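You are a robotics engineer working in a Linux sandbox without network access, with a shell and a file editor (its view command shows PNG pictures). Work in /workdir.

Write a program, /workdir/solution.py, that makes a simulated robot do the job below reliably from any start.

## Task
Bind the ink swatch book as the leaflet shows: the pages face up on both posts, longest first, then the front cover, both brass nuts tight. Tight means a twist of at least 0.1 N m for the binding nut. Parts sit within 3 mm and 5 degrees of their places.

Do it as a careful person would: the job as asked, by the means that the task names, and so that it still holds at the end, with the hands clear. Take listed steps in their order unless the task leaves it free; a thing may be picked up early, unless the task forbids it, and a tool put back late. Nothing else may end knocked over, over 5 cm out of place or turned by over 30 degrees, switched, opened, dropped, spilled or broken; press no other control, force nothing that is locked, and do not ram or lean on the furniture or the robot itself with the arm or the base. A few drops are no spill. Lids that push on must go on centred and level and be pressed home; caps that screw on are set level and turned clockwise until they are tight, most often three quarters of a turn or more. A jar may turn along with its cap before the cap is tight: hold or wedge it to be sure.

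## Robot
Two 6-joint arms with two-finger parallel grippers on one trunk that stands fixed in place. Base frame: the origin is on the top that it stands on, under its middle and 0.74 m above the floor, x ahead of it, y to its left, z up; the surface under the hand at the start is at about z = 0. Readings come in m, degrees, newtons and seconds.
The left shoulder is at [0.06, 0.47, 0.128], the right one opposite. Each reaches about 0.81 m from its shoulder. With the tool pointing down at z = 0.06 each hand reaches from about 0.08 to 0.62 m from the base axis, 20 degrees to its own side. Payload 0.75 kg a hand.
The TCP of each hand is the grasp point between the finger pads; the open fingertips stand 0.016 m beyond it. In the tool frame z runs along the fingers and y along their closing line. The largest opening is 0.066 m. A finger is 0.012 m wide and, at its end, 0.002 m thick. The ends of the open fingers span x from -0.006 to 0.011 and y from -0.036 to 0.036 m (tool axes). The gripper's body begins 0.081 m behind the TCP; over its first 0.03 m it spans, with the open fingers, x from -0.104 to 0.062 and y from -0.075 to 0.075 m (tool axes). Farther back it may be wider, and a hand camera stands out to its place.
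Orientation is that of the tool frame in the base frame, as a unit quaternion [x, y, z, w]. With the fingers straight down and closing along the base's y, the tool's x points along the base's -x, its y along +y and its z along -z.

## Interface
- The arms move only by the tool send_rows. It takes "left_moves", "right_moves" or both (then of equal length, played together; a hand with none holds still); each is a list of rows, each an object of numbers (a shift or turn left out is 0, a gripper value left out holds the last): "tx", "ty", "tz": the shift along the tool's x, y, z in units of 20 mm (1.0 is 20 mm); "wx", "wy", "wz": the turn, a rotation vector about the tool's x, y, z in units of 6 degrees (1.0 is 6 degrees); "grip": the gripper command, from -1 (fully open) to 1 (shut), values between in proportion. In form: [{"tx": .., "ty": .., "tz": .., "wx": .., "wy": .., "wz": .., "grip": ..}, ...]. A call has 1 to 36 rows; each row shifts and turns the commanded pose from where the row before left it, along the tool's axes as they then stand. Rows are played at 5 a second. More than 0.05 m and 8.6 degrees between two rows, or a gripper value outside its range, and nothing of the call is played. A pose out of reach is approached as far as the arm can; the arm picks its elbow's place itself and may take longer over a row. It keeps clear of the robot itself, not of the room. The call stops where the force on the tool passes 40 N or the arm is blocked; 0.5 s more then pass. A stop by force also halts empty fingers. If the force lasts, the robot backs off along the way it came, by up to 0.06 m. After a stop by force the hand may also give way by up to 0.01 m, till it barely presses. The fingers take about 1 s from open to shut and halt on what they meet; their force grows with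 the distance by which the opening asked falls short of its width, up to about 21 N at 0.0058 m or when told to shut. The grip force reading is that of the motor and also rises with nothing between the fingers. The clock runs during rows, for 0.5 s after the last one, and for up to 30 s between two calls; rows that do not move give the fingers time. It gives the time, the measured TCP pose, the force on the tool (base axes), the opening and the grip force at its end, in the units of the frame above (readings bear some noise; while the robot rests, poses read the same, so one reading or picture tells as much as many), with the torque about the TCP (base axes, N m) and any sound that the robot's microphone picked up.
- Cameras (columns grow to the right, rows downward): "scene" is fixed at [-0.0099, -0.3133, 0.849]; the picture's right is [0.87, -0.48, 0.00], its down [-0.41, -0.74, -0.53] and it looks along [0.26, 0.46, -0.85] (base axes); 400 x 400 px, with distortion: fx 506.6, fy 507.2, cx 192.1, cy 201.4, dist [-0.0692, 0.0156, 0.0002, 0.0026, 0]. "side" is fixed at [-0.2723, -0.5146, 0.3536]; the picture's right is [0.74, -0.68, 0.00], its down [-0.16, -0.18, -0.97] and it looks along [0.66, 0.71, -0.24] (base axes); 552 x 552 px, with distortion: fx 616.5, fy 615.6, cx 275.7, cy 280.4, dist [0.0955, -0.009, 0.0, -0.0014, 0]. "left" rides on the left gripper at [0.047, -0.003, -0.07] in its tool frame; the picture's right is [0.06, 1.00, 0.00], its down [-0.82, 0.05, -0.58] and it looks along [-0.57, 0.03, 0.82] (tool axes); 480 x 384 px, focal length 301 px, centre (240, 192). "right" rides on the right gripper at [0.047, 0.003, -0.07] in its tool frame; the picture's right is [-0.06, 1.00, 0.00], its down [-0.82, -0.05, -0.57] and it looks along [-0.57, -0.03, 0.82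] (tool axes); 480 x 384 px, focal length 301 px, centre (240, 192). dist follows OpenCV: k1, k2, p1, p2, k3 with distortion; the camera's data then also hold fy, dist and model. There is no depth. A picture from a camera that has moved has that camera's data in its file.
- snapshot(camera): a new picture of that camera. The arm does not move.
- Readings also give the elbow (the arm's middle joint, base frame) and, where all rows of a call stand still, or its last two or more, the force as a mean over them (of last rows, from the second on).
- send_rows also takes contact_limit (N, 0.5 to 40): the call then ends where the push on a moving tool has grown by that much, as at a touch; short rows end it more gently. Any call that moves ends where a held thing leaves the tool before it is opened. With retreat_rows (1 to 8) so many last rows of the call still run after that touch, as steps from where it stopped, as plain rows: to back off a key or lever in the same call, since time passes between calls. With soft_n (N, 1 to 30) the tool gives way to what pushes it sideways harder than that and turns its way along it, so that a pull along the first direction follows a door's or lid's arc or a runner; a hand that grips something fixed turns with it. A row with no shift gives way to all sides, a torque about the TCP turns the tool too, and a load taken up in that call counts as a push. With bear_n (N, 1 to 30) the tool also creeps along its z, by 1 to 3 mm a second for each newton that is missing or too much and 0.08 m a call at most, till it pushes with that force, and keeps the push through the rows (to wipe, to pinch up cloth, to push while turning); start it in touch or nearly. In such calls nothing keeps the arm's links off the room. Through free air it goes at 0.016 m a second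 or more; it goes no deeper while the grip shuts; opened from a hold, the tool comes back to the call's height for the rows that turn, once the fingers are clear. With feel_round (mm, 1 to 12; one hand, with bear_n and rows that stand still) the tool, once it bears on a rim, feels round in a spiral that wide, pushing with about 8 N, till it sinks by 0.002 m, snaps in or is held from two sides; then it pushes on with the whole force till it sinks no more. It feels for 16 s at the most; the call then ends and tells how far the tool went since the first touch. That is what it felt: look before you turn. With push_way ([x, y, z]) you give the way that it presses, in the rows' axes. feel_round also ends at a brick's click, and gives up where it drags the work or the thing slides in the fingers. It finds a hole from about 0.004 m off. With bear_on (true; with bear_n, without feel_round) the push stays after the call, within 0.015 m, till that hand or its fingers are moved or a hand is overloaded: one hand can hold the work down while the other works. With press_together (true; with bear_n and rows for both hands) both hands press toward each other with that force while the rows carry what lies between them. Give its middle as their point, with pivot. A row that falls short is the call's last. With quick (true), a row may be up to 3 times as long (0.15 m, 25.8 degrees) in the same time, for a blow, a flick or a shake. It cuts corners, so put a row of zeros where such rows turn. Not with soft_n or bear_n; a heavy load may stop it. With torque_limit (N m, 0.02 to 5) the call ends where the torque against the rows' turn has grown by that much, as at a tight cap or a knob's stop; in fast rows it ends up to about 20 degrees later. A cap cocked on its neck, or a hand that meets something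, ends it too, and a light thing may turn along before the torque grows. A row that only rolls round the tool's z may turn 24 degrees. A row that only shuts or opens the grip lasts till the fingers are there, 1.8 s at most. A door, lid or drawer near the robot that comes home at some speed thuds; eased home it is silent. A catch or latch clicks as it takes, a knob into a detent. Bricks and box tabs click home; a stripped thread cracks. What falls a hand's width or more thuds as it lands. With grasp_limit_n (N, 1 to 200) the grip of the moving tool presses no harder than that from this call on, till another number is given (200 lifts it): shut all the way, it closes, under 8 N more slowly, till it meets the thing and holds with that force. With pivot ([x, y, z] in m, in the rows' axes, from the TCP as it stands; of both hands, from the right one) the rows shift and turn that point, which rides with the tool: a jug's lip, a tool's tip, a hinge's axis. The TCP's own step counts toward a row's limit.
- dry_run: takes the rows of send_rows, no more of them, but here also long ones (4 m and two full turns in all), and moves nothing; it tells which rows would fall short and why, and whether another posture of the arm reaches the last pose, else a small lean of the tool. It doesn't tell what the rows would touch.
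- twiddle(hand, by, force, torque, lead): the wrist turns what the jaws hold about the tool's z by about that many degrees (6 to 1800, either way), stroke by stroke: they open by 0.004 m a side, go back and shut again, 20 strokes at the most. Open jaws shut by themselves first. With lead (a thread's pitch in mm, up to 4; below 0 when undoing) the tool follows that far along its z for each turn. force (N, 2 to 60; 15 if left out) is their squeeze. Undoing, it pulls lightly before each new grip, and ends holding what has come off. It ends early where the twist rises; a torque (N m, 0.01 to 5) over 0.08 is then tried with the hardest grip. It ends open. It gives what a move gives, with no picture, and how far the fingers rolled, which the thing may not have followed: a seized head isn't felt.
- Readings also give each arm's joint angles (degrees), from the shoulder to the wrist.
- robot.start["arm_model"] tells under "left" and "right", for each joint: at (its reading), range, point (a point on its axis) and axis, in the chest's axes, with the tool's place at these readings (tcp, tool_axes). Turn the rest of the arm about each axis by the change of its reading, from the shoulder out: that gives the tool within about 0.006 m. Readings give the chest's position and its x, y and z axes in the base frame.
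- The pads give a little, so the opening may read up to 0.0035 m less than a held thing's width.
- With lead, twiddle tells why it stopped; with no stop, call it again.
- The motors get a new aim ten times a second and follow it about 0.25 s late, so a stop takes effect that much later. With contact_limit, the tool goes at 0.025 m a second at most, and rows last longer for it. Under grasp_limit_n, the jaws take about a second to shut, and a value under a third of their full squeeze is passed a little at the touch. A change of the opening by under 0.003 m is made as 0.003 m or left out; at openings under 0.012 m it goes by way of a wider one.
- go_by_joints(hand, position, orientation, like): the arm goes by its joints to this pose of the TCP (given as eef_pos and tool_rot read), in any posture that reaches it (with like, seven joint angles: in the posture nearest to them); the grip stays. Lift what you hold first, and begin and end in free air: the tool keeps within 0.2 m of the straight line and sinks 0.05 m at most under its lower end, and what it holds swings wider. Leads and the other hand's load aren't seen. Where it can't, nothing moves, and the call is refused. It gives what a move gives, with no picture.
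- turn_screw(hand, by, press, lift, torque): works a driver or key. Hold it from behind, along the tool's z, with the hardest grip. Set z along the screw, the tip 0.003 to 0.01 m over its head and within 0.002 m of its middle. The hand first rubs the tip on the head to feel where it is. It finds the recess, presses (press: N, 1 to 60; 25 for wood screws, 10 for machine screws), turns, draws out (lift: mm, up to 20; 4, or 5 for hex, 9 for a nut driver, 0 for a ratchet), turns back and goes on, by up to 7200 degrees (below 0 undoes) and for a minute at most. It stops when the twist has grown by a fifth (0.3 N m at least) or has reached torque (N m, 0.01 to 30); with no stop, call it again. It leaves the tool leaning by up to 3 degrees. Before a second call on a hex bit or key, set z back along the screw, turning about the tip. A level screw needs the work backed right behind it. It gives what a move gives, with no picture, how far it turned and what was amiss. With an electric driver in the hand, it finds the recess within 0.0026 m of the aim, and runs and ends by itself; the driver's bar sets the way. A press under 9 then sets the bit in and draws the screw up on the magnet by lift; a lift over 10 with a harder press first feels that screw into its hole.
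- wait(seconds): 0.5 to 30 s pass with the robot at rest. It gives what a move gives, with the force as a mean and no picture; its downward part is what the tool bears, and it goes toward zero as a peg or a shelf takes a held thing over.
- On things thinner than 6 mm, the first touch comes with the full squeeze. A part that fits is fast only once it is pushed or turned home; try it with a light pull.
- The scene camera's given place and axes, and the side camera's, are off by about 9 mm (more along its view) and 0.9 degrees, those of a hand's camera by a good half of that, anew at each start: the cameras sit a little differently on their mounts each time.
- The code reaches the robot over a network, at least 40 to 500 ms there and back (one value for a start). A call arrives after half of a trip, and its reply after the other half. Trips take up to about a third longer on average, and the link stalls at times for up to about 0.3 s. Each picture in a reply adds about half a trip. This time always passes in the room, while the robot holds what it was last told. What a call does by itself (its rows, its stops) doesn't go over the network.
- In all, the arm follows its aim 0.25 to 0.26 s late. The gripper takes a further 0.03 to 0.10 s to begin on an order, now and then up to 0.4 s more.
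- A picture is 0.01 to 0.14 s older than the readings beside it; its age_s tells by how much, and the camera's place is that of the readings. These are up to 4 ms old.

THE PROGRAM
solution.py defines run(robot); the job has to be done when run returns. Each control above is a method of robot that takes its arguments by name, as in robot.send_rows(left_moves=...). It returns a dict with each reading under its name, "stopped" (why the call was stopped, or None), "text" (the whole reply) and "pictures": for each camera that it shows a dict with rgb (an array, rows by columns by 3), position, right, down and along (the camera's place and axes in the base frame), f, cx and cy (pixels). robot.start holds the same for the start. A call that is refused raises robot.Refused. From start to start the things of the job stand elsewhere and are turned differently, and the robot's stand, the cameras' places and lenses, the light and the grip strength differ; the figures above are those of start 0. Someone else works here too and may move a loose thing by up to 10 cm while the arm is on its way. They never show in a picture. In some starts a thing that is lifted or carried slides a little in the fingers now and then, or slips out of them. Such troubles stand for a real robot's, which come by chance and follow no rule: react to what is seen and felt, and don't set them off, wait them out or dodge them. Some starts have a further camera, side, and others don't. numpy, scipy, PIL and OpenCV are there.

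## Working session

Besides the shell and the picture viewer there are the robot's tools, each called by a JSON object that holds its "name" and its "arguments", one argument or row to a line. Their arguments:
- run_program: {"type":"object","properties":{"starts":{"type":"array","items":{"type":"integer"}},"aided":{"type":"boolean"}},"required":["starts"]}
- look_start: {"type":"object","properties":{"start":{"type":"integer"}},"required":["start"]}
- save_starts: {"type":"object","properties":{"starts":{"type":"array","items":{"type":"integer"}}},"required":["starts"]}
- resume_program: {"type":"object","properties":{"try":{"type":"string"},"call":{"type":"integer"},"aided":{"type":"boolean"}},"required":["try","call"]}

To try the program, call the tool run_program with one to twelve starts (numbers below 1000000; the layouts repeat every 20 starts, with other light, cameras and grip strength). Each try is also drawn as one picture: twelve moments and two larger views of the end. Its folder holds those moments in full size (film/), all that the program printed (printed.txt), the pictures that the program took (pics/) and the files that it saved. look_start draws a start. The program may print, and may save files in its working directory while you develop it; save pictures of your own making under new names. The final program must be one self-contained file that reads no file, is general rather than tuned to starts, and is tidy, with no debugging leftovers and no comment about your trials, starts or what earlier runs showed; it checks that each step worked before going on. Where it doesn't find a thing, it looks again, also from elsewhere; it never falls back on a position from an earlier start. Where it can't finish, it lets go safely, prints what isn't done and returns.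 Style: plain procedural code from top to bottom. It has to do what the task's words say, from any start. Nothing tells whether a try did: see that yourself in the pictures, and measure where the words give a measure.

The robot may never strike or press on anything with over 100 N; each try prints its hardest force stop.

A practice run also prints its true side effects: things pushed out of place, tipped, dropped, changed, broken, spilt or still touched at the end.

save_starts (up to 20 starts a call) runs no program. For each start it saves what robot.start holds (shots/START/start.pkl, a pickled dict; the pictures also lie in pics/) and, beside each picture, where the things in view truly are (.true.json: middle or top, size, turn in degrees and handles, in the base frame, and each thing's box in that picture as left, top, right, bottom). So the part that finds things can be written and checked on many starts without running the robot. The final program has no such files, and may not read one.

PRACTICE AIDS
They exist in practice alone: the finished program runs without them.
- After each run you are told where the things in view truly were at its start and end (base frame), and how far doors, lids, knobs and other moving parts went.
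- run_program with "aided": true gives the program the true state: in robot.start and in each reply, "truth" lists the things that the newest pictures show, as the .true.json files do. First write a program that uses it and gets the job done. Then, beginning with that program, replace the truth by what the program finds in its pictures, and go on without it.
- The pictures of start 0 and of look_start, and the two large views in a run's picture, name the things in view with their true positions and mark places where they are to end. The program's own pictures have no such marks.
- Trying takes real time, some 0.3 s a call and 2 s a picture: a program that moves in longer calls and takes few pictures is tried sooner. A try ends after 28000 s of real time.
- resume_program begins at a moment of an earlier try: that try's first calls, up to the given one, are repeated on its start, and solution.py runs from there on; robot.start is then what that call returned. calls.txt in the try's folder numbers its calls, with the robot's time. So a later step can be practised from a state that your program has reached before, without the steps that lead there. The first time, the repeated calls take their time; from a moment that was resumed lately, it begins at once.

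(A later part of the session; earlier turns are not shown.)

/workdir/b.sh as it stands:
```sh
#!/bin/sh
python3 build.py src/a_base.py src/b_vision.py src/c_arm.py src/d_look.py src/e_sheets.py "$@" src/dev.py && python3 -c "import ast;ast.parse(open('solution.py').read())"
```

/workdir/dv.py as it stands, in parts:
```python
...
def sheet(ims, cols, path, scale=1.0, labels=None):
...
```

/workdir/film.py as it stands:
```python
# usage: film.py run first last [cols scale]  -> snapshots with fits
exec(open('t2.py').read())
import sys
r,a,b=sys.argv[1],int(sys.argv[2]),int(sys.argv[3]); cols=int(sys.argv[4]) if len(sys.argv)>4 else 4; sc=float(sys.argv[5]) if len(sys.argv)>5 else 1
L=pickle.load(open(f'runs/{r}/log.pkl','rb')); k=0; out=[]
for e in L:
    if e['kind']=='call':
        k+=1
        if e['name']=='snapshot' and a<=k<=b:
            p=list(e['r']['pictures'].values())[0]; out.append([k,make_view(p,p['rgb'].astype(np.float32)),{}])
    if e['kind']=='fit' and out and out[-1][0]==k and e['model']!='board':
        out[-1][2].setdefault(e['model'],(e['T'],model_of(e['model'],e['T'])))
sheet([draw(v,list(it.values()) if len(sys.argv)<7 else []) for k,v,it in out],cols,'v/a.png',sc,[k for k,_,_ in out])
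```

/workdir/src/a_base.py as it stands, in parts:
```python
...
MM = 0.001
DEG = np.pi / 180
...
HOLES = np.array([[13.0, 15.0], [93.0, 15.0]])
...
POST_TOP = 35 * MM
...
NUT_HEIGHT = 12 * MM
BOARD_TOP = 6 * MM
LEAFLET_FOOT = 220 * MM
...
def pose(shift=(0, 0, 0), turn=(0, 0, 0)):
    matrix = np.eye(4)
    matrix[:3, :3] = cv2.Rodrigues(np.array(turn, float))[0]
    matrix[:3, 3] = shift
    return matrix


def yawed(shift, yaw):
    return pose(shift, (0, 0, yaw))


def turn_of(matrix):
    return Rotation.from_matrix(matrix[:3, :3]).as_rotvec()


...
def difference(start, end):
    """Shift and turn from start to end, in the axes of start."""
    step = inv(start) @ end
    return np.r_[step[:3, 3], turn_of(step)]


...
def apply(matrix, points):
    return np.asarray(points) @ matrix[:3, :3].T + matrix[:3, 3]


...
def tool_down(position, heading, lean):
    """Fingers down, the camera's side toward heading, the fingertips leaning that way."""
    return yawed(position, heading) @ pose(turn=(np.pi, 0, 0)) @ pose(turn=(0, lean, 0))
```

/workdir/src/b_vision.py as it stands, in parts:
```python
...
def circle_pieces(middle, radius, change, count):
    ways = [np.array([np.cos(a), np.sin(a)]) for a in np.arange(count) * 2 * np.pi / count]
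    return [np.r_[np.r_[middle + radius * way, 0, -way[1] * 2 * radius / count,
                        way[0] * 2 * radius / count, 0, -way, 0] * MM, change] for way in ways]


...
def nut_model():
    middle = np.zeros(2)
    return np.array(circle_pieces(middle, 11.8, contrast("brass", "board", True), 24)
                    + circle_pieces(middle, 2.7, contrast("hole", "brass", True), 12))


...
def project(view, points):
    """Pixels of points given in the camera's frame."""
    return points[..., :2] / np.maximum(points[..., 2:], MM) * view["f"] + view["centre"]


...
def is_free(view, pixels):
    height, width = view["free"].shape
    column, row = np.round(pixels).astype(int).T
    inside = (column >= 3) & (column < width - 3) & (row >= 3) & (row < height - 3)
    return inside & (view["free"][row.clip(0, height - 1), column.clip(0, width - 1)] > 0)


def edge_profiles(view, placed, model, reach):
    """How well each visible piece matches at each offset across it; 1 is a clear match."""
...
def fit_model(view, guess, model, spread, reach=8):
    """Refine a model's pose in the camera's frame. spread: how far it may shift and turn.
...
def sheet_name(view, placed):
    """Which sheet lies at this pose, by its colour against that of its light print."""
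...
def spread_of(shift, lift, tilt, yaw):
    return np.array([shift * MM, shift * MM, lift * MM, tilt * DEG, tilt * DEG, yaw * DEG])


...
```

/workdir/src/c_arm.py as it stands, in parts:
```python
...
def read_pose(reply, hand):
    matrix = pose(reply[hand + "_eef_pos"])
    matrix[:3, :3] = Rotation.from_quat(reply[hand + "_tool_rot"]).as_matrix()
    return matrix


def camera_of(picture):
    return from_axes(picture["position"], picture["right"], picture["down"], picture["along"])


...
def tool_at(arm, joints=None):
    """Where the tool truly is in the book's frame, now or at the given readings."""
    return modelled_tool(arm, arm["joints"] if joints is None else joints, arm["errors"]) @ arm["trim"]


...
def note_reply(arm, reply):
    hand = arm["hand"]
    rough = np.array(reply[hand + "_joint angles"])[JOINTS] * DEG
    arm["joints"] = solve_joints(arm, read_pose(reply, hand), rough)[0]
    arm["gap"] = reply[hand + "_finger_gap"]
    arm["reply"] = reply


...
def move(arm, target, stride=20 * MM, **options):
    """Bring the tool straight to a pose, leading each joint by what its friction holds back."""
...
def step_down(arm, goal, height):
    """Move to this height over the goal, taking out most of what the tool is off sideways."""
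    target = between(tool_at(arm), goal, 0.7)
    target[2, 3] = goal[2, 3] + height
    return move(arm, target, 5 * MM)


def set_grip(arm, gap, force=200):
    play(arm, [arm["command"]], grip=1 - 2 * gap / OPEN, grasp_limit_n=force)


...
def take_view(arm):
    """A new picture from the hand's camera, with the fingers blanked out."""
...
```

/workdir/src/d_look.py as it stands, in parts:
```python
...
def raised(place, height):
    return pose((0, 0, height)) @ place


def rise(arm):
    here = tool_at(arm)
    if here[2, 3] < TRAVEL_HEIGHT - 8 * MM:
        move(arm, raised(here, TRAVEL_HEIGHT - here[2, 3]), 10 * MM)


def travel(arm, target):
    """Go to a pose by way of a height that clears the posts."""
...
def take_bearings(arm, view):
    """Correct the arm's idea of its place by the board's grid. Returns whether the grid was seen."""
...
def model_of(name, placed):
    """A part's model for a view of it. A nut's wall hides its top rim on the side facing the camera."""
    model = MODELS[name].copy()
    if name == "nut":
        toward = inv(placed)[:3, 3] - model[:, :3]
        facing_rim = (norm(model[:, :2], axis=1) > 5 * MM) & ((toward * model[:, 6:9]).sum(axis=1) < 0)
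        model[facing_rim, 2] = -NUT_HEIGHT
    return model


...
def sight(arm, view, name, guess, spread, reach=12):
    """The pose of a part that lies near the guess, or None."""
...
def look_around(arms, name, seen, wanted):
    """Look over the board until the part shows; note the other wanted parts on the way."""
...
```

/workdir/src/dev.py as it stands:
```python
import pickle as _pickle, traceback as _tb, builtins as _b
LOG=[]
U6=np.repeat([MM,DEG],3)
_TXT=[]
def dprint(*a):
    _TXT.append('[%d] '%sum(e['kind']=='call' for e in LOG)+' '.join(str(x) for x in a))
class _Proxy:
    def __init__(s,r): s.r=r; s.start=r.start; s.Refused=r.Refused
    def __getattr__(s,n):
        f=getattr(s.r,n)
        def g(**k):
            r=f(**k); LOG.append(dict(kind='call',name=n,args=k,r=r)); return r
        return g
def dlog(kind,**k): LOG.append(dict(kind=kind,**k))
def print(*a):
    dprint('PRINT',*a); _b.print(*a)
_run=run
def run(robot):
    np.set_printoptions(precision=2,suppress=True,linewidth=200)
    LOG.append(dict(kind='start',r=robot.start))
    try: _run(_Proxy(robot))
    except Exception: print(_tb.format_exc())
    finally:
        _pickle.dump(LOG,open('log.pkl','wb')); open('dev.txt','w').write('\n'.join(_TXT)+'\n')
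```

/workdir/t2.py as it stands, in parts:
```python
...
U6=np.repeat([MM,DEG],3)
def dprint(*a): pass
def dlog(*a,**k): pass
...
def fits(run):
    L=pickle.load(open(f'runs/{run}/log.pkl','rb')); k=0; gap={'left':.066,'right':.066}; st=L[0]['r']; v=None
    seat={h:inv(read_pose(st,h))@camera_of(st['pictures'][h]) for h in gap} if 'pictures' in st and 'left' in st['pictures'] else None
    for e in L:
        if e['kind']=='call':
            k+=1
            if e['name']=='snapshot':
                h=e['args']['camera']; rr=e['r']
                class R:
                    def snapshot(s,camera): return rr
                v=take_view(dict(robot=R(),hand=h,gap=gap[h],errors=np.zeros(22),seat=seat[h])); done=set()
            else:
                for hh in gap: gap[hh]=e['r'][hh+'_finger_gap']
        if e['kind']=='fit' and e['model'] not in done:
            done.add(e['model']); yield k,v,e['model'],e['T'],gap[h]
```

View /workdir/v/a.png

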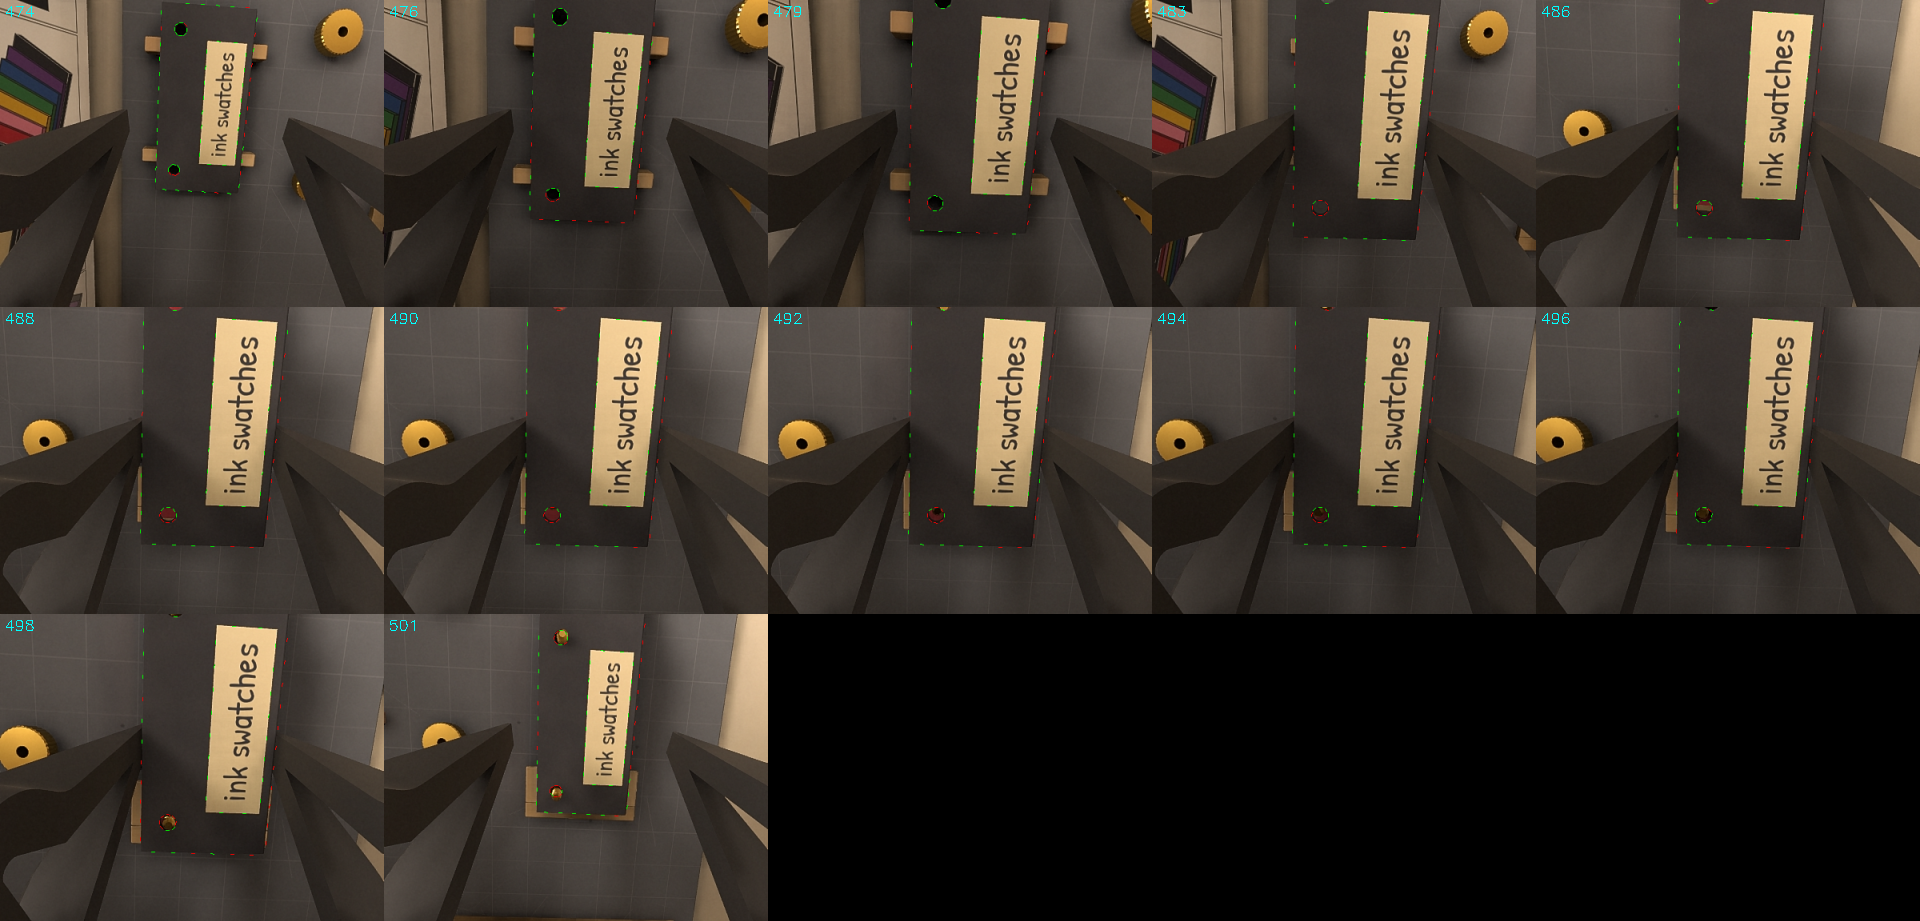

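```bash
cd /workdir
cat > mkstate.py <<'EOF'
import pickle,sys,base64,zlib
L=pickle.load(open(f'runs/{sys.argv[1]}/log.pkl','rb')); k=0; st=None
for e in L:
    if e['kind']=='call': k+=1
    if e['kind']=='state' and (len(sys.argv)<3 or k<=int(sys.argv[2])): st,at=e['arms'],k
open('exp_state.py','w').write(f'''

def restore(robot):
    import pickle, base64, zlib
    arms = pickle.loads(zlib.decompress(base64.b64decode({base64.b64encode(zlib.compress(pickle.dumps(st)))!r})))
    reply = robot.wait(seconds=0.5)
    for arm in arms:
        arm["robot"] = robot
        note_reply(arm, reply)
    return arms
''')
print('state at call',at)
EOF
python3 mkstate.py 014_start0; tail -3 runs/014_start0/calls.txt | cut -c1-200
cat > exp_nut.py <<'EOF'


def run(robot):
    arms = restore(robot)
    arm = arms[0]
    seen = {"nut": pose((0.08, 0.09, 0))}
    look_around(arms, "nut", seen, ["nut"])
    place = yawed(seen["nut"][:3, 3] * (1, 1, 0) + (0, 0, NUT_HEIGHT), 0)
    grip = tool_down((0, 0, 7 * MM), -20 * DEG, 0)
    travel(arm, raised(place @ grip, 45 * MM))
    for height in (18, 8, 3, 0, 0):
        view = take_view(arm)
        take_bearings(arm, view)
        p = sight(arm, view, "nut", place, spread_of(4, 0.3, 0.1, 0.1), 24)
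        if p is not None:
            place = pose(p[:3, 3])
        step_down(arm, place @ grip, height * MM)
    view = take_view(arm); take_bearings(arm, view)
    set_grip(arm, 0, 200)
    dprint('gap', arm['gap'])
    view = take_view(arm); take_bearings(arm, view)
    place = sight(arm, view, "nut", place, spread_of(4, 0.3, 0.1, 0.1), 16)
    held = inv(tool_at(arm)) @ place
    dprint('held', held[:3, 3] / MM, turn_of(held @ grip) / DEG)
    rise(arm)
    post = pose((93 * MM, 15 * MM, POST_TOP + NUT_HEIGHT))
    travel(arm, raised(post @ inv(held), 14 * MM))
    for height in (9, 6, 3, 1.5, 1.5, 0, -1.5, -3, -4.5):
        view = take_view(arm); take_bearings(arm, view)
        p = sight(arm, view, "nut", tool_at(arm) @ held, spread_of(2, 2, 0.5, 0.1))
        dprint('nut off', difference(post, tool_at(arm) @ held) / U6, arm['reply']['left_ft_force'])
        step_down(arm, post @ inv(held), height * MM)
    view = take_view(arm); take_bearings(arm, view)
    p = sight(arm, view, "nut", tool_at(arm) @ held, spread_of(2, 2, 0.5, 0.1))
    dprint('nut off', difference(post, tool_at(arm) @ held) / U6, arm['reply']['left_ft_force'])
    dlog('state', arms=[{k: v for k, v in a.items() if k not in ('robot', 'reply')} for a in arms])
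EOF
./b.sh exp_state.py exp_nut.py
```

```text
state at call 545
543 653.6 s send_rows
544 655.4 s send_rows
545 655.6 s snapshot
```

{"name": "resume_program", "arguments": {
  "try": "014_start0",
  "call": 545
}}

```text
start 0: the program ran to its end; ended at 694 s after 40 calls; force stops 0; side effects: book nut1 is still touched; picture: runs/015_start0/film.png
truly, at the start (base frame, m): purple swatch page middle [0.318, -0.085, 0.017], turned -88.0 degrees; blue swatch page middle [0.22, 0.345, 0.017], turned -93.0 degrees; green swatch page middle [0.416, -0.085, 0.017], turned -89.0 degrees; yellow swatch page middle [0.416, 0.345, 0.017], turned -87.0 degrees; pink swatch page middle [0.22, -0.085, 0.017], turned -92.0 degrees; red swatch page middle [0.318, 0.345, 0.017], turned -91.0 degrees; front cover middle [0.418, 0.13, 0.017], turned -90.0 degrees; binding nut middle [0.343, 0.175, 0.012], turned 90.0 degrees; binding nut middle [0.343, 0.085, 0.012], turned 90.0 degrees; grey project board middle [0.318, 0.13, 0.008], turned -90.0 degrees; back cover middle [0.258, 0.13, 0.023], turned -90.0 degrees; swatch book leaflet middle [0.584, 0.146, 0.133], turned -90.0 degrees
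truly, at the end (base frame, m): purple swatch page middle [0.258, 0.133, 0.011], turned -90.0 degrees; blue swatch page middle [0.258, 0.138, 0.014], turned -90.0 degrees; green swatch page middle [0.258, 0.142, 0.017], turned -90.0 degrees; yellow swatch page middle [0.257, 0.146, 0.02], turned -90.0 degrees; pink swatch page middle [0.258, 0.15, 0.023], turned -90.0 degrees; red swatch page middle [0.258, 0.154, 0.026], turned -89.0 degrees; front cover middle [0.258, 0.158, 0.029], turned -90.0 degrees; binding nut middle [0.343, 0.175, 0.012], turned 90.0 degrees; binding nut middle [0.274, 0.116, 0.047], turned 86.0 degrees; back cover middle [0.258, 0.13, 0.023], turned -90.0 degrees; grey project board middle [0.318, 0.13, 0.008], turned -90.0 degrees; swatch book leaflet middle [0.584, 0.146, 0.133], turned -90.0 degrees
```

```bash
cd /workdir && grep -v score runs/015_start0/dev.txt | cut -c1-130; python3 - <<'EOF'
import pickle
L=pickle.load(open('runs/015_start0/log.pkl','rb')); print(L[0]['r'].keys())
EOF
python3 film.py 015_start0 0 40 5 0.8
```

```text
[3]     see nut 35 0.97 25 26 [ 3.31  0.23 -8.92 -0.5  -1.05 -0.  ]
[3]     see nut 35 0.97 25 26 [ 1.33  0.37 -7.73  0.64 -1.3   0.  ]
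[3]     see nut 18 0.5 9 26 [-2.07 -5.07 -4.94  0.26 -1.69  0.01]
[3]     see nut 15 0.42 11 26 [-6.59 -1.69 -2.54  0.8  -1.57 -0.01]
[3] FOUND nut [131.31  84.23   0.08] 0.000514254427852142 1.1621922333738448
[6]     grid 118 0.72 [ 0.06  0.46  0.57  0.03 -0.26 -0.01]
[6]     see nut 27 0.75 18 26 [-4.62  0.6  -0.35 -0.01 -0.01  0.  ]
[8]     grid 98 0.89 [ 0.1  -0.28 -0.35 -0.06  0.12 -0.04]
[8]     see nut 27 0.75 18 26 [-0.18  0.03 -0.35 -0.03 -0.02  0.  ]
[10]     grid 82 0.89 [-0.15  0.01 -0.22  0.07 -0.05  0.03]
[10]     see nut 25 0.69 16 26 [-0.17  0.11 -0.39 -0.   -0.03  0.  ]
[12]     grid 76 0.88 [ 0.12 -0.08  0.03 -0.11  0.09 -0.05]
[12]     see nut 26 0.72 18 26 [-0.14  0.05 -0.26 -0.01 -0.04  0.  ]
[14]     grid 70 0.86 [-0.13  0.23 -0.15  0.06 -0.08  0.05]
[14]     see nut 25 0.69 18 26 [-0.26  0.11 -0.48 -0.01 -0.04  0.  ]
[16]     grid 68 0.87 [ 0.18 -0.09  0.01  0.03  0.03 -0.03]
[17] gap 0.0225
[18]     grid 38 0.93 [-0.18 -0.32 -0.14 -0.08 -0.   -0.06]
[18]     see nut 22 0.79 16 22 [-0.48 -0.51 -0.3   0.01 -0.03 -0.  ]
[18] held [0.45 0.16 6.79] [0.19 0.08 0.04]
[22]     grid 62 0.69 [-0.17  0.27  0.02  0.2   0.06  0.14]
[22]     see nut 21 0.75 17 22 [-1.83  0.24 -5.33 -0.07 -0.04  0.  ]
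[22] nut off [-0.25  0.13 15.07  0.41 -0.4   0.02] [1.3, -1.6, 0.5]
[24]     grid 61 0.72 [ 0.1  -0.06  0.06  0.01  0.04  0.03]
[24]     see nut 22 0.79 17 22 [-1.19  0.13 -4.48  0.06  0.1  -0.  ]
[24] nut off [-0.63  0.44 10.47  0.51 -0.23  0.11] [0.9, -1.1, 1.8]
[26]     grid 59 0.73 [ 0.05  0.19  0.18 -0.02 -0.06 -0.03]
[26]     see nut 21 0.75 17 22 [-2.06  0.32 -5.78 -0.07 -0.07  0.  ]
[26] nut off [-0.03 -0.8   5.44  0.02 -0.1   0.27] [-0.8, -1.1, 2.2]
[28]     grid 57 0.74 [ 0.02  0.04 -0.35  0.01 -0.   -0.08]
[28]     see nut 21 0.75 17 22 [-1.99  0.3  -5.65 -0.02 -0.03  0.  ]
[28] nut off [ 0.29 -0.69  3.19  0.01 -0.1   0.06] [0.4, -1.1, 1.8]
[30]     grid 52 0.68 [ 0.06 -0.17  0.07 -0.01 -0.12  0.01]
[30]     see nut 21 0.75 16 22 [-2.34  0.47 -6.25  0.04  0.07  0.  ]
[30] nut off [-0.55 -0.35  0.97 -0.01  0.27 -0.03] [-0.4, 0.7, 1.5]
[32]     grid 56 0.73 [-0.02  0.    0.06 -0.07  0.1   0.15]
[32]     see nut 21 0.75 16 22 [-2.27  0.48 -6.1  -0.03 -0.02  0.  ]
[32] nut off [-0.88 -0.42  0.85 -0.07  0.36 -0.01] [-1.0, -0.5, -0.4]
[34]     grid 53 0.72 [-0.03 -0.01  0.    0.15 -0.01 -0.09]
[34]     see nut 22 0.79 18 22 [-2.07  0.35 -5.73 -0.08 -0.02  0.  ]
[34] nut off [ 0.04  0.26  0.7   0.1   0.07 -0.03] [0.9, -1.1, 0.7]
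[36]     grid 52 0.73 [-0.01  0.04  0.03 -0.04  0.01 -0.07]
[36]     see nut 21 0.75 17 22 [-1.88  0.28 -5.43 -0.09 -0.04  0.  ]
[36] nut off [ 1.09  1.06  0.33  0.15 -0.27 -0.13] [0.3, -0.8, 6.6]
[38]     grid 51 0.74 [-0.07 -0.09  0.01 -0.16 -0.01  0.02]
[38]     see nut 23 0.82 17 22 [-2.02  0.29 -5.16 -0.09  0.43  0.  ]
[38] nut off [ 1.54  1.21 -0.11  0.26 -0.6  -0.09] [1.2, -1.9, 11.0]
[40]     grid 50 0.72 [ 0.06 -0.15 -0.04  0.12  0.07  0.09]
[40]     see nut 22 0.79 17 22 [-1.96  0.36 -4.71  0.16  0.55  0.  ]
[40] nut off [ 1.96  1.2  -0.4   0.26 -0.78 -0.02] [0.3, -0.9, 11.7]
dict_keys(['stopped', 'text', 'clock', 'left_eef_pos', 'left_tool_rot', 'left_ft_force', 'left_torque', 'left_finger_gap', 'left_gripper_force', 'left_joint angles', 'left_elbow', 'right_eef_pos', 'right_tool_rot', 'right_ft_force', 'right_torque', 'right_finger_gap', 'right_gripper_force', 'right_joint angles', 'right_elbow', 'chest position', 'chest axes', 'taken', 'pictures', 'arm_model'])
```

View /workdir/v/a.png

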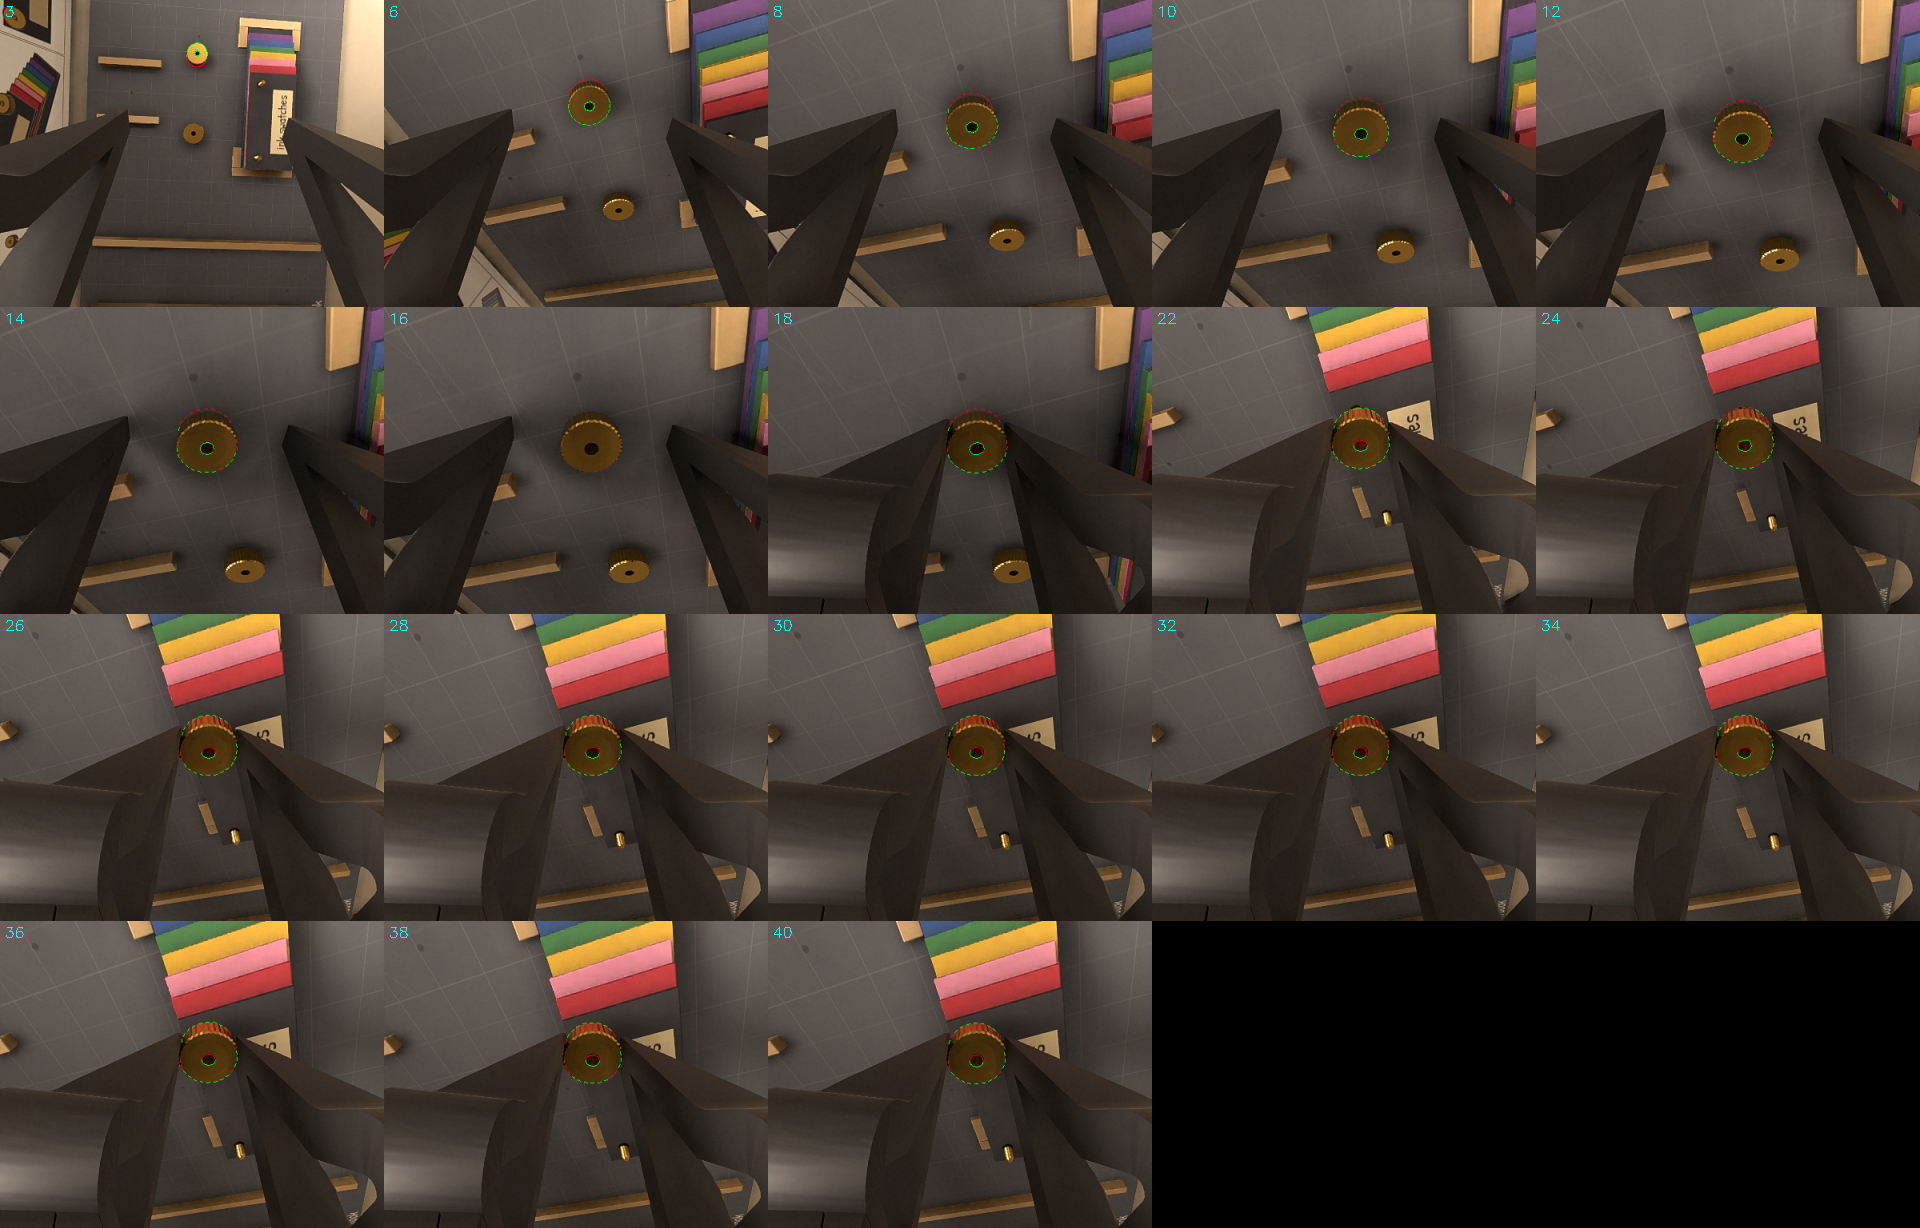

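```bash
cd /workdir && cat > c25.py <<'EOF'
exec(open('t2.py').read())
L=pickle.load(open('runs/015_start0/log.pkl','rb')); C=[e for e in L if e['kind']=='call']
P=lambda k:C[k-1]['r']['pictures']['left']['rgb']
def z(k,x,y,r=60,g=1.8): return np.clip(cv2.resize(P(k)[max(y-r,0):y+r,x-r:x+r],None,fx=240/r,fy=240/r,interpolation=cv2.INTER_CUBIC)*g,0,255).astype(np.uint8)
sheet([z(16,258,172),z(16,306,324,40),z(22,258,165),z(34,258,165),z(34,296,285,24),z(6,293,258,30),z(22,293,262,24),z(40,258,165)],4,'v/a.png')
EOF
python3 c25.py
```

```text
(no output)
```

View /workdir/v/a.png

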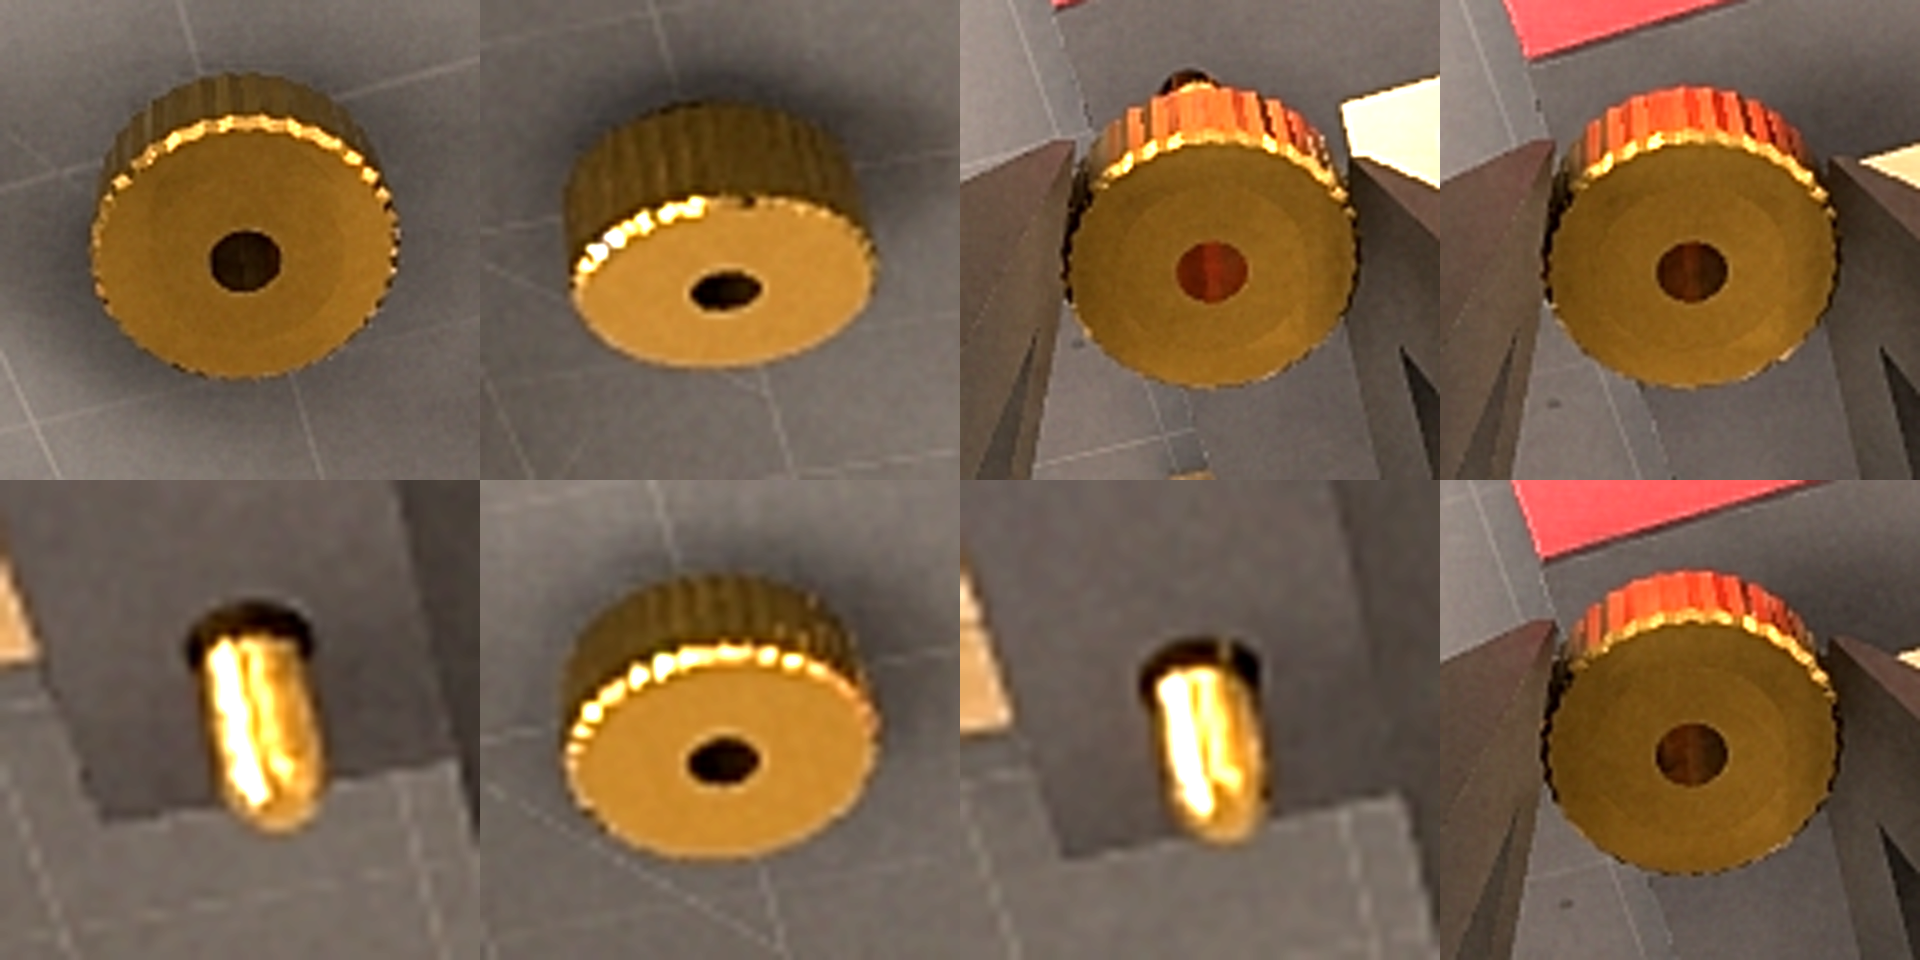

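```bash
cd /workdir && cat > c26.py <<'EOF'
exec(open('t2.py').read())
V=[(k,v,T) for k,v,n,T,g in fits('015_start0') if n=='board' and k<=16]
def mod(p,which,Tn):
    x,y=p[2*which:2*which+2]; zt,rh,R,zc,Rb,zb=p[4:]
    m=np.array(circle_pieces(np.zeros(2),R,np.r_[1,1,1,1],24)+circle_pieces(np.zeros(2),rh,np.r_[1,1,1,1],12))
    m[:24,2]=-zc*MM
    P=pose((x*MM,y*MM,zt*MM)); toward=inv(Tn@P)[:3,3]-m[:,:3]
    f=(np.arange(36)<24)&((toward*m[:,6:9]).sum(1)<0)
    m[f,:2]*=Rb/R; m[f,2]=(zb-zt)*MM
    return Tn@P,m,f
p=np.array([126.7,85,37,85,12,2.7,11.8,0.5,11.5,0.5])
for it in range(6):
    obs=[]
    for k,v,T in V:
        for w in (0,1):
            P,m,f=mod(p,w,T)
            seen,mid,ac,off,ma=edge_profiles(v,P,m,4 if it<3 else 2)
            if len(seen)!=36: continue
            i=ma[:,1:-1].argmax(1)+1; b,c,a=(ma[np.arange(36),i+j] for j in (-1,0,1))
            fo=off[i]+.25*(b-a)/np.minimum(b-2*c+a,-1e-9)
            obs.append((v,T,w,mid+fo[:,None]*ac,ac,c>.25))
    def res(p):
        r=[]
        for v,T,w,tg,ac,ok in obs:
            P,m,f=mod(p,w,T); r.append((((tg-project(v,apply(P,m[:,:3])))*ac).sum(1))*ok)
        return np.r_[np.concatenate(r),(p[9]-0.5)/.5]
    s=least_squares(res,p,loss='cauchy',f_scale=.3); p=s.x; print(p,len(obs),np.median(abs(s.fun)).round(2))
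EOF
python3 c26.py
```

```text
Traceback (most recent call last):
  File "/workdir/c26.py", line 2, in <module>
    V=[(k,v,T) for k,v,n,T,g in fits('015_start0') if n=='board' and k<=16]
                                ~~~~^^^^^^^^^^^^^^
  File "<string>", line 28, in fits
KeyError: 'right'
```

```bash
cd /workdir && python3 - <<'EOF'
s=open('t2.py').read()
s=s.replace("seat={h:inv(read_pose(st,h))@camera_of(st['pictures'][h]) for h in gap} if 'pictures' in st and 'left' in st['pictures'] else None","s0=pickle.load(open('shots/0/start.pkl','rb')); seat={h:inv(read_pose(q,h))@camera_of(q['pictures'][h]) for h in gap for q in [st if h in st['pictures'] else s0]}")
open('t2.py','w').write(s)
EOF
python3 c26.py
```

```text
[126.78  84.92  36.57  84.91  11.79   2.71  11.6    0.3   11.74   3.17] 12 0.16
[126.72  84.93  36.48  84.92  11.72   2.72  11.58   0.25  11.74   2.92] 12 0.15
[126.72  84.93  36.48  84.92  11.72   2.72  11.58   0.25  11.74   2.91] 12 0.15
[126.72  84.92  36.49  84.92  11.72   2.72  11.58   0.25  11.76   2.97] 12 0.15
[126.72  84.92  36.49  84.92  11.72   2.72  11.58   0.25  11.76   2.97] 12 0.15
[126.72  84.92  36.49  84.92  11.72   2.72  11.58   0.25  11.76   2.97] 12 0.15
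```

```bash
cd /workdir && python3 - <<'EOF'
p='src/b_vision.py'; s=open(p).read()
s=s.replace("circle_pieces(middle, 11.8,","circle_pieces(middle, 11.65,")
open(p,'w').write(s)
p='src/d_look.py'; s=open(p).read()
s=s.replace("model[facing_rim, 2] = -NUT_HEIGHT","model[facing_rim, 2] = -NUT_WALL")
open(p,'w').write(s)
p='src/a_base.py'; s=open(p).read()
s=s.replace("BOARD_TOP =","NUT_WALL = 8.6 * MM\nBOARD_TOP =")
open(p,'w').write(s)
EOF
cat > c27.py <<'EOF'
exec(open('t2.py').read())
F=list(fits('015_start0'))
B={k:(v,T) for k,v,n,T,g in F if n=='board'}
for k,v,n,T,g in F:
    if n=='nut' and k in B:
        for sp in (spread_of(3,3,2,.1),):
            P=T
            for reach in (12,4,4): P,pc,m=fit_model(v,P,model_of('nut',P),sp,reach)
            W=inv(B[k][1])@P
            print(k,m.sum(),len(m),'cam',P[:3,3]/MM,'book',W[:3,3]/MM,turn_of(W)/DEG)
ims=[]
for k,(v,T) in B.items():
    for h in HOLES:
        c=project(v,apply(T,np.r_[h,30]*MM))
        if not is_free(v,c[None])[0] or (k>18 and h[0]>50) or k>26: continue
        x,y=c.round().astype(int); r=20; s=8
        im=cv2.copyMakeBorder(v['picture']['rgb'],r,r,r,r,0)[y:y+2*r,x:x+2*r]; im=np.clip(cv2.resize(im,None,fx=s,fy=s,interpolation=cv2.INTER_CUBIC)*1.5,0,255).astype(np.uint8)
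        a=np.linspace(0,6.3,30)
        for z,rad in ((24,2.5),(33,2.5),(35,1.5)):
            q=project(v,apply(T,np.c_[h[0]+rad*np.cos(a),h[1]+rad*np.sin(a),z+0*a]*MM))
            cv2.polylines(im,[((q-[x-r,y-r]+.5)*s).astype(np.int32)],False,(0,255,255),1)
        ims.append(im)
sheet(ims,6,'v/a.png')
EOF
python3 c27.py
```

```text
6 36 36 cam [  7.59 -26.57 135.87] book [127.06  84.77  12.63] [-0.2  -1.08  0.  ]
8 36 36 cam [  5.61 -12.04 110.97] book [126.96  84.81  12.29] [-0.62 -1.9   0.  ]
10 36 36 cam [  7.26  -8.19 102.26] book [126.72  84.89  11.73] [-0.33 -2.23 -0.  ]
12 35 36 cam [ 5.91 -5.64 96.32] book [126.8   84.9   11.87] [-0.47 -2.49 -0.  ]
14 35 36 cam [ 5.94 -4.54 93.65] book [126.68  84.95  11.52] [ 0.21 -2.34  0.  ]
18 24 25 cam [ 6.64 -4.37 92.65] book [126.62  84.44  11.88] [-0.6  -2.11 -0.  ]
22 24 26 cam [ 6.58 -5.97 94.67] book [94.08 14.96 61.51] [-1.24 -2.11  0.01]
24 26 27 cam [ 6.59 -5.94 94.63] book [93.69 15.25 56.96] [-1.15 -2.02  0.1 ]
26 26 26 cam [ 6.58 -5.97 94.85] book [94.2  14.05 51.73] [-1.69 -2.27  0.26]
28 25 26 cam [ 6.58 -5.97 94.81] book [94.53 14.15 49.51] [-1.72 -2.02  0.06]
30 26 26 cam [ 6.56 -5.98 94.9 ] book [93.66 14.52 47.2 ] [-1.59 -1.64 -0.03]
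32 26 26 cam [ 6.55 -5.97 94.91] book [93.32 14.46 47.07] [-1.64 -1.44 -0.01]
34 27 27 cam [ 6.58 -5.94 94.72] book [94.32 15.09 47.11] [-1.61 -1.95 -0.03]
36 26 26 cam [ 6.58 -5.96 94.68] book [95.4  15.88 46.76] [-1.57 -1.83 -0.14]
38 27 27 cam [ 6.53 -5.79 94.26] book [95.96 16.06 46.77] [-1.62 -0.43 -0.09]
40 27 27 cam [ 6.5  -5.69 93.95] book [96.47 16.06 46.8 ] [-1.05  0.56 -0.02]Traceback (most recent call last):
  File "/workdir/c27.py", line 23, in <module>
    sheet(ims,6,'v/a.png')
    ~~~~~^^^^^^^^^^^^^^^^^
  File "/workdir/dv.py", line 5, in sheet
    h=max(i.shape[0] for i in ims); w=max(i.shape[1] for i in ims)
ValueError: max() iterable argument is empty
```

View /workdir/v/a.png

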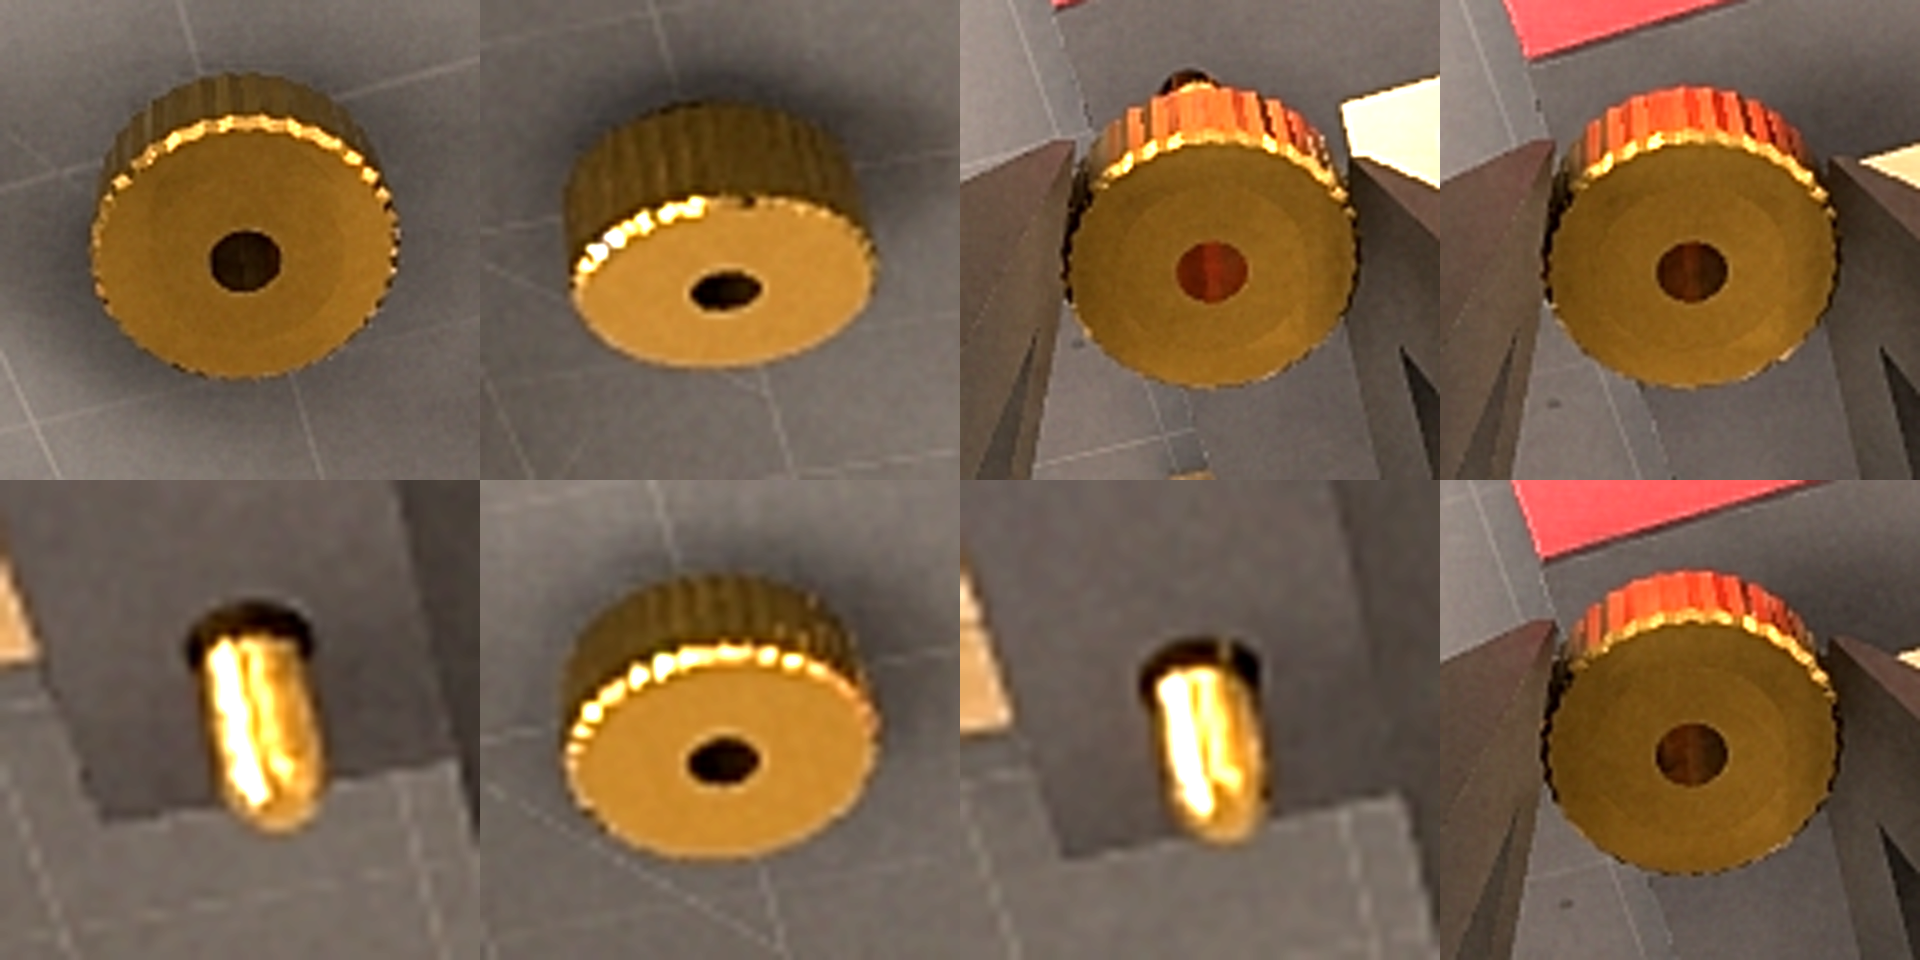

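```bash
cd /workdir && sed -i 's/NUT_WALL = 8.6/NUT_WALL = 9/' src/a_base.py && cat > exp_nut.py <<'EOF'


def st(arms): dlog('state', arms=[{k: (v if not isinstance(v, np.ndarray) else v.copy()) for k, v in a.items() if k not in ('robot', 'reply')} for a in arms])


def track_nut(arm, held):
    view = take_view(arm); take_bearings(arm, view)
    p = sight(arm, view, "nut", tool_at(arm) @ held, spread_of(2, 2, 1, 0.1))
    return inv(tool_at(arm)) @ p


def run(robot):
    arms = restore(robot)
    arm = arms[0]
    place = pose((0.127, 0.085, NUT_HEIGHT))
    grip = tool_down((0, 0, 5 * MM), -20 * DEG, 0)
    travel(arm, raised(place @ grip, 45 * MM))
    for height in (18, 8, 3, 0, 0):
        view = take_view(arm)
        take_bearings(arm, view)
        p = sight(arm, view, "nut", place, spread_of(4, 0.3, 0.1, 0.1), 24)
        if p is not None:
            place = pose((*p[:2, 3], NUT_HEIGHT))
        step_down(arm, place @ grip, height * MM)
    held = track_nut(arm, inv(tool_at(arm)) @ place); dprint('held', held[:3, 3] / MM)
    set_grip(arm, 0, 14)
    dprint('gap', arm['gap'])
    held = track_nut(arm, held); dprint('held', held[:3, 3] / MM)
    move(arm, raised(tool_at(arm), 10 * MM), 5 * MM)
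    held = track_nut(arm, held); dprint('held', held[:3, 3] / MM)
    rise(arm)
    held = track_nut(arm, held); dprint('held', held[:3, 3] / MM)
    post = pose((93 * MM, 15 * MM, POST_TOP + NUT_HEIGHT))
    def goal(): return post @ tool_down((0, 0, 0), -20 * DEG, 0) @ pose(-held[:3, 3])
    def rep(): dprint('nut off', difference(post, tool_at(arm) @ held) / U6, 'held', held[:3, 3] / MM, arm['reply']['left_ft_force'])
    travel(arm, raised(goal(), 14 * MM))
    for height in (9, 6, 3, 1.5):
        held = track_nut(arm, held); rep()
        step_down(arm, goal(), height * MM)
    for i in range(8):
        held = track_nut(arm, held); rep()
        off = difference(post, tool_at(arm) @ held)
        if norm(off[:2]) < 0.5 * MM: break
        step_down(arm, goal(), 1.5 * MM)
    for height in (0, -1.5, -3, -4.5, -6):
        step_down(arm, goal(), height * MM)
        held = track_nut(arm, held); rep()
        st(arms)
        if arm['reply']['left_ft_force'][2] > 6: break
EOF
./b.sh exp_state.py exp_nut.py
```

```text
(no output)
```

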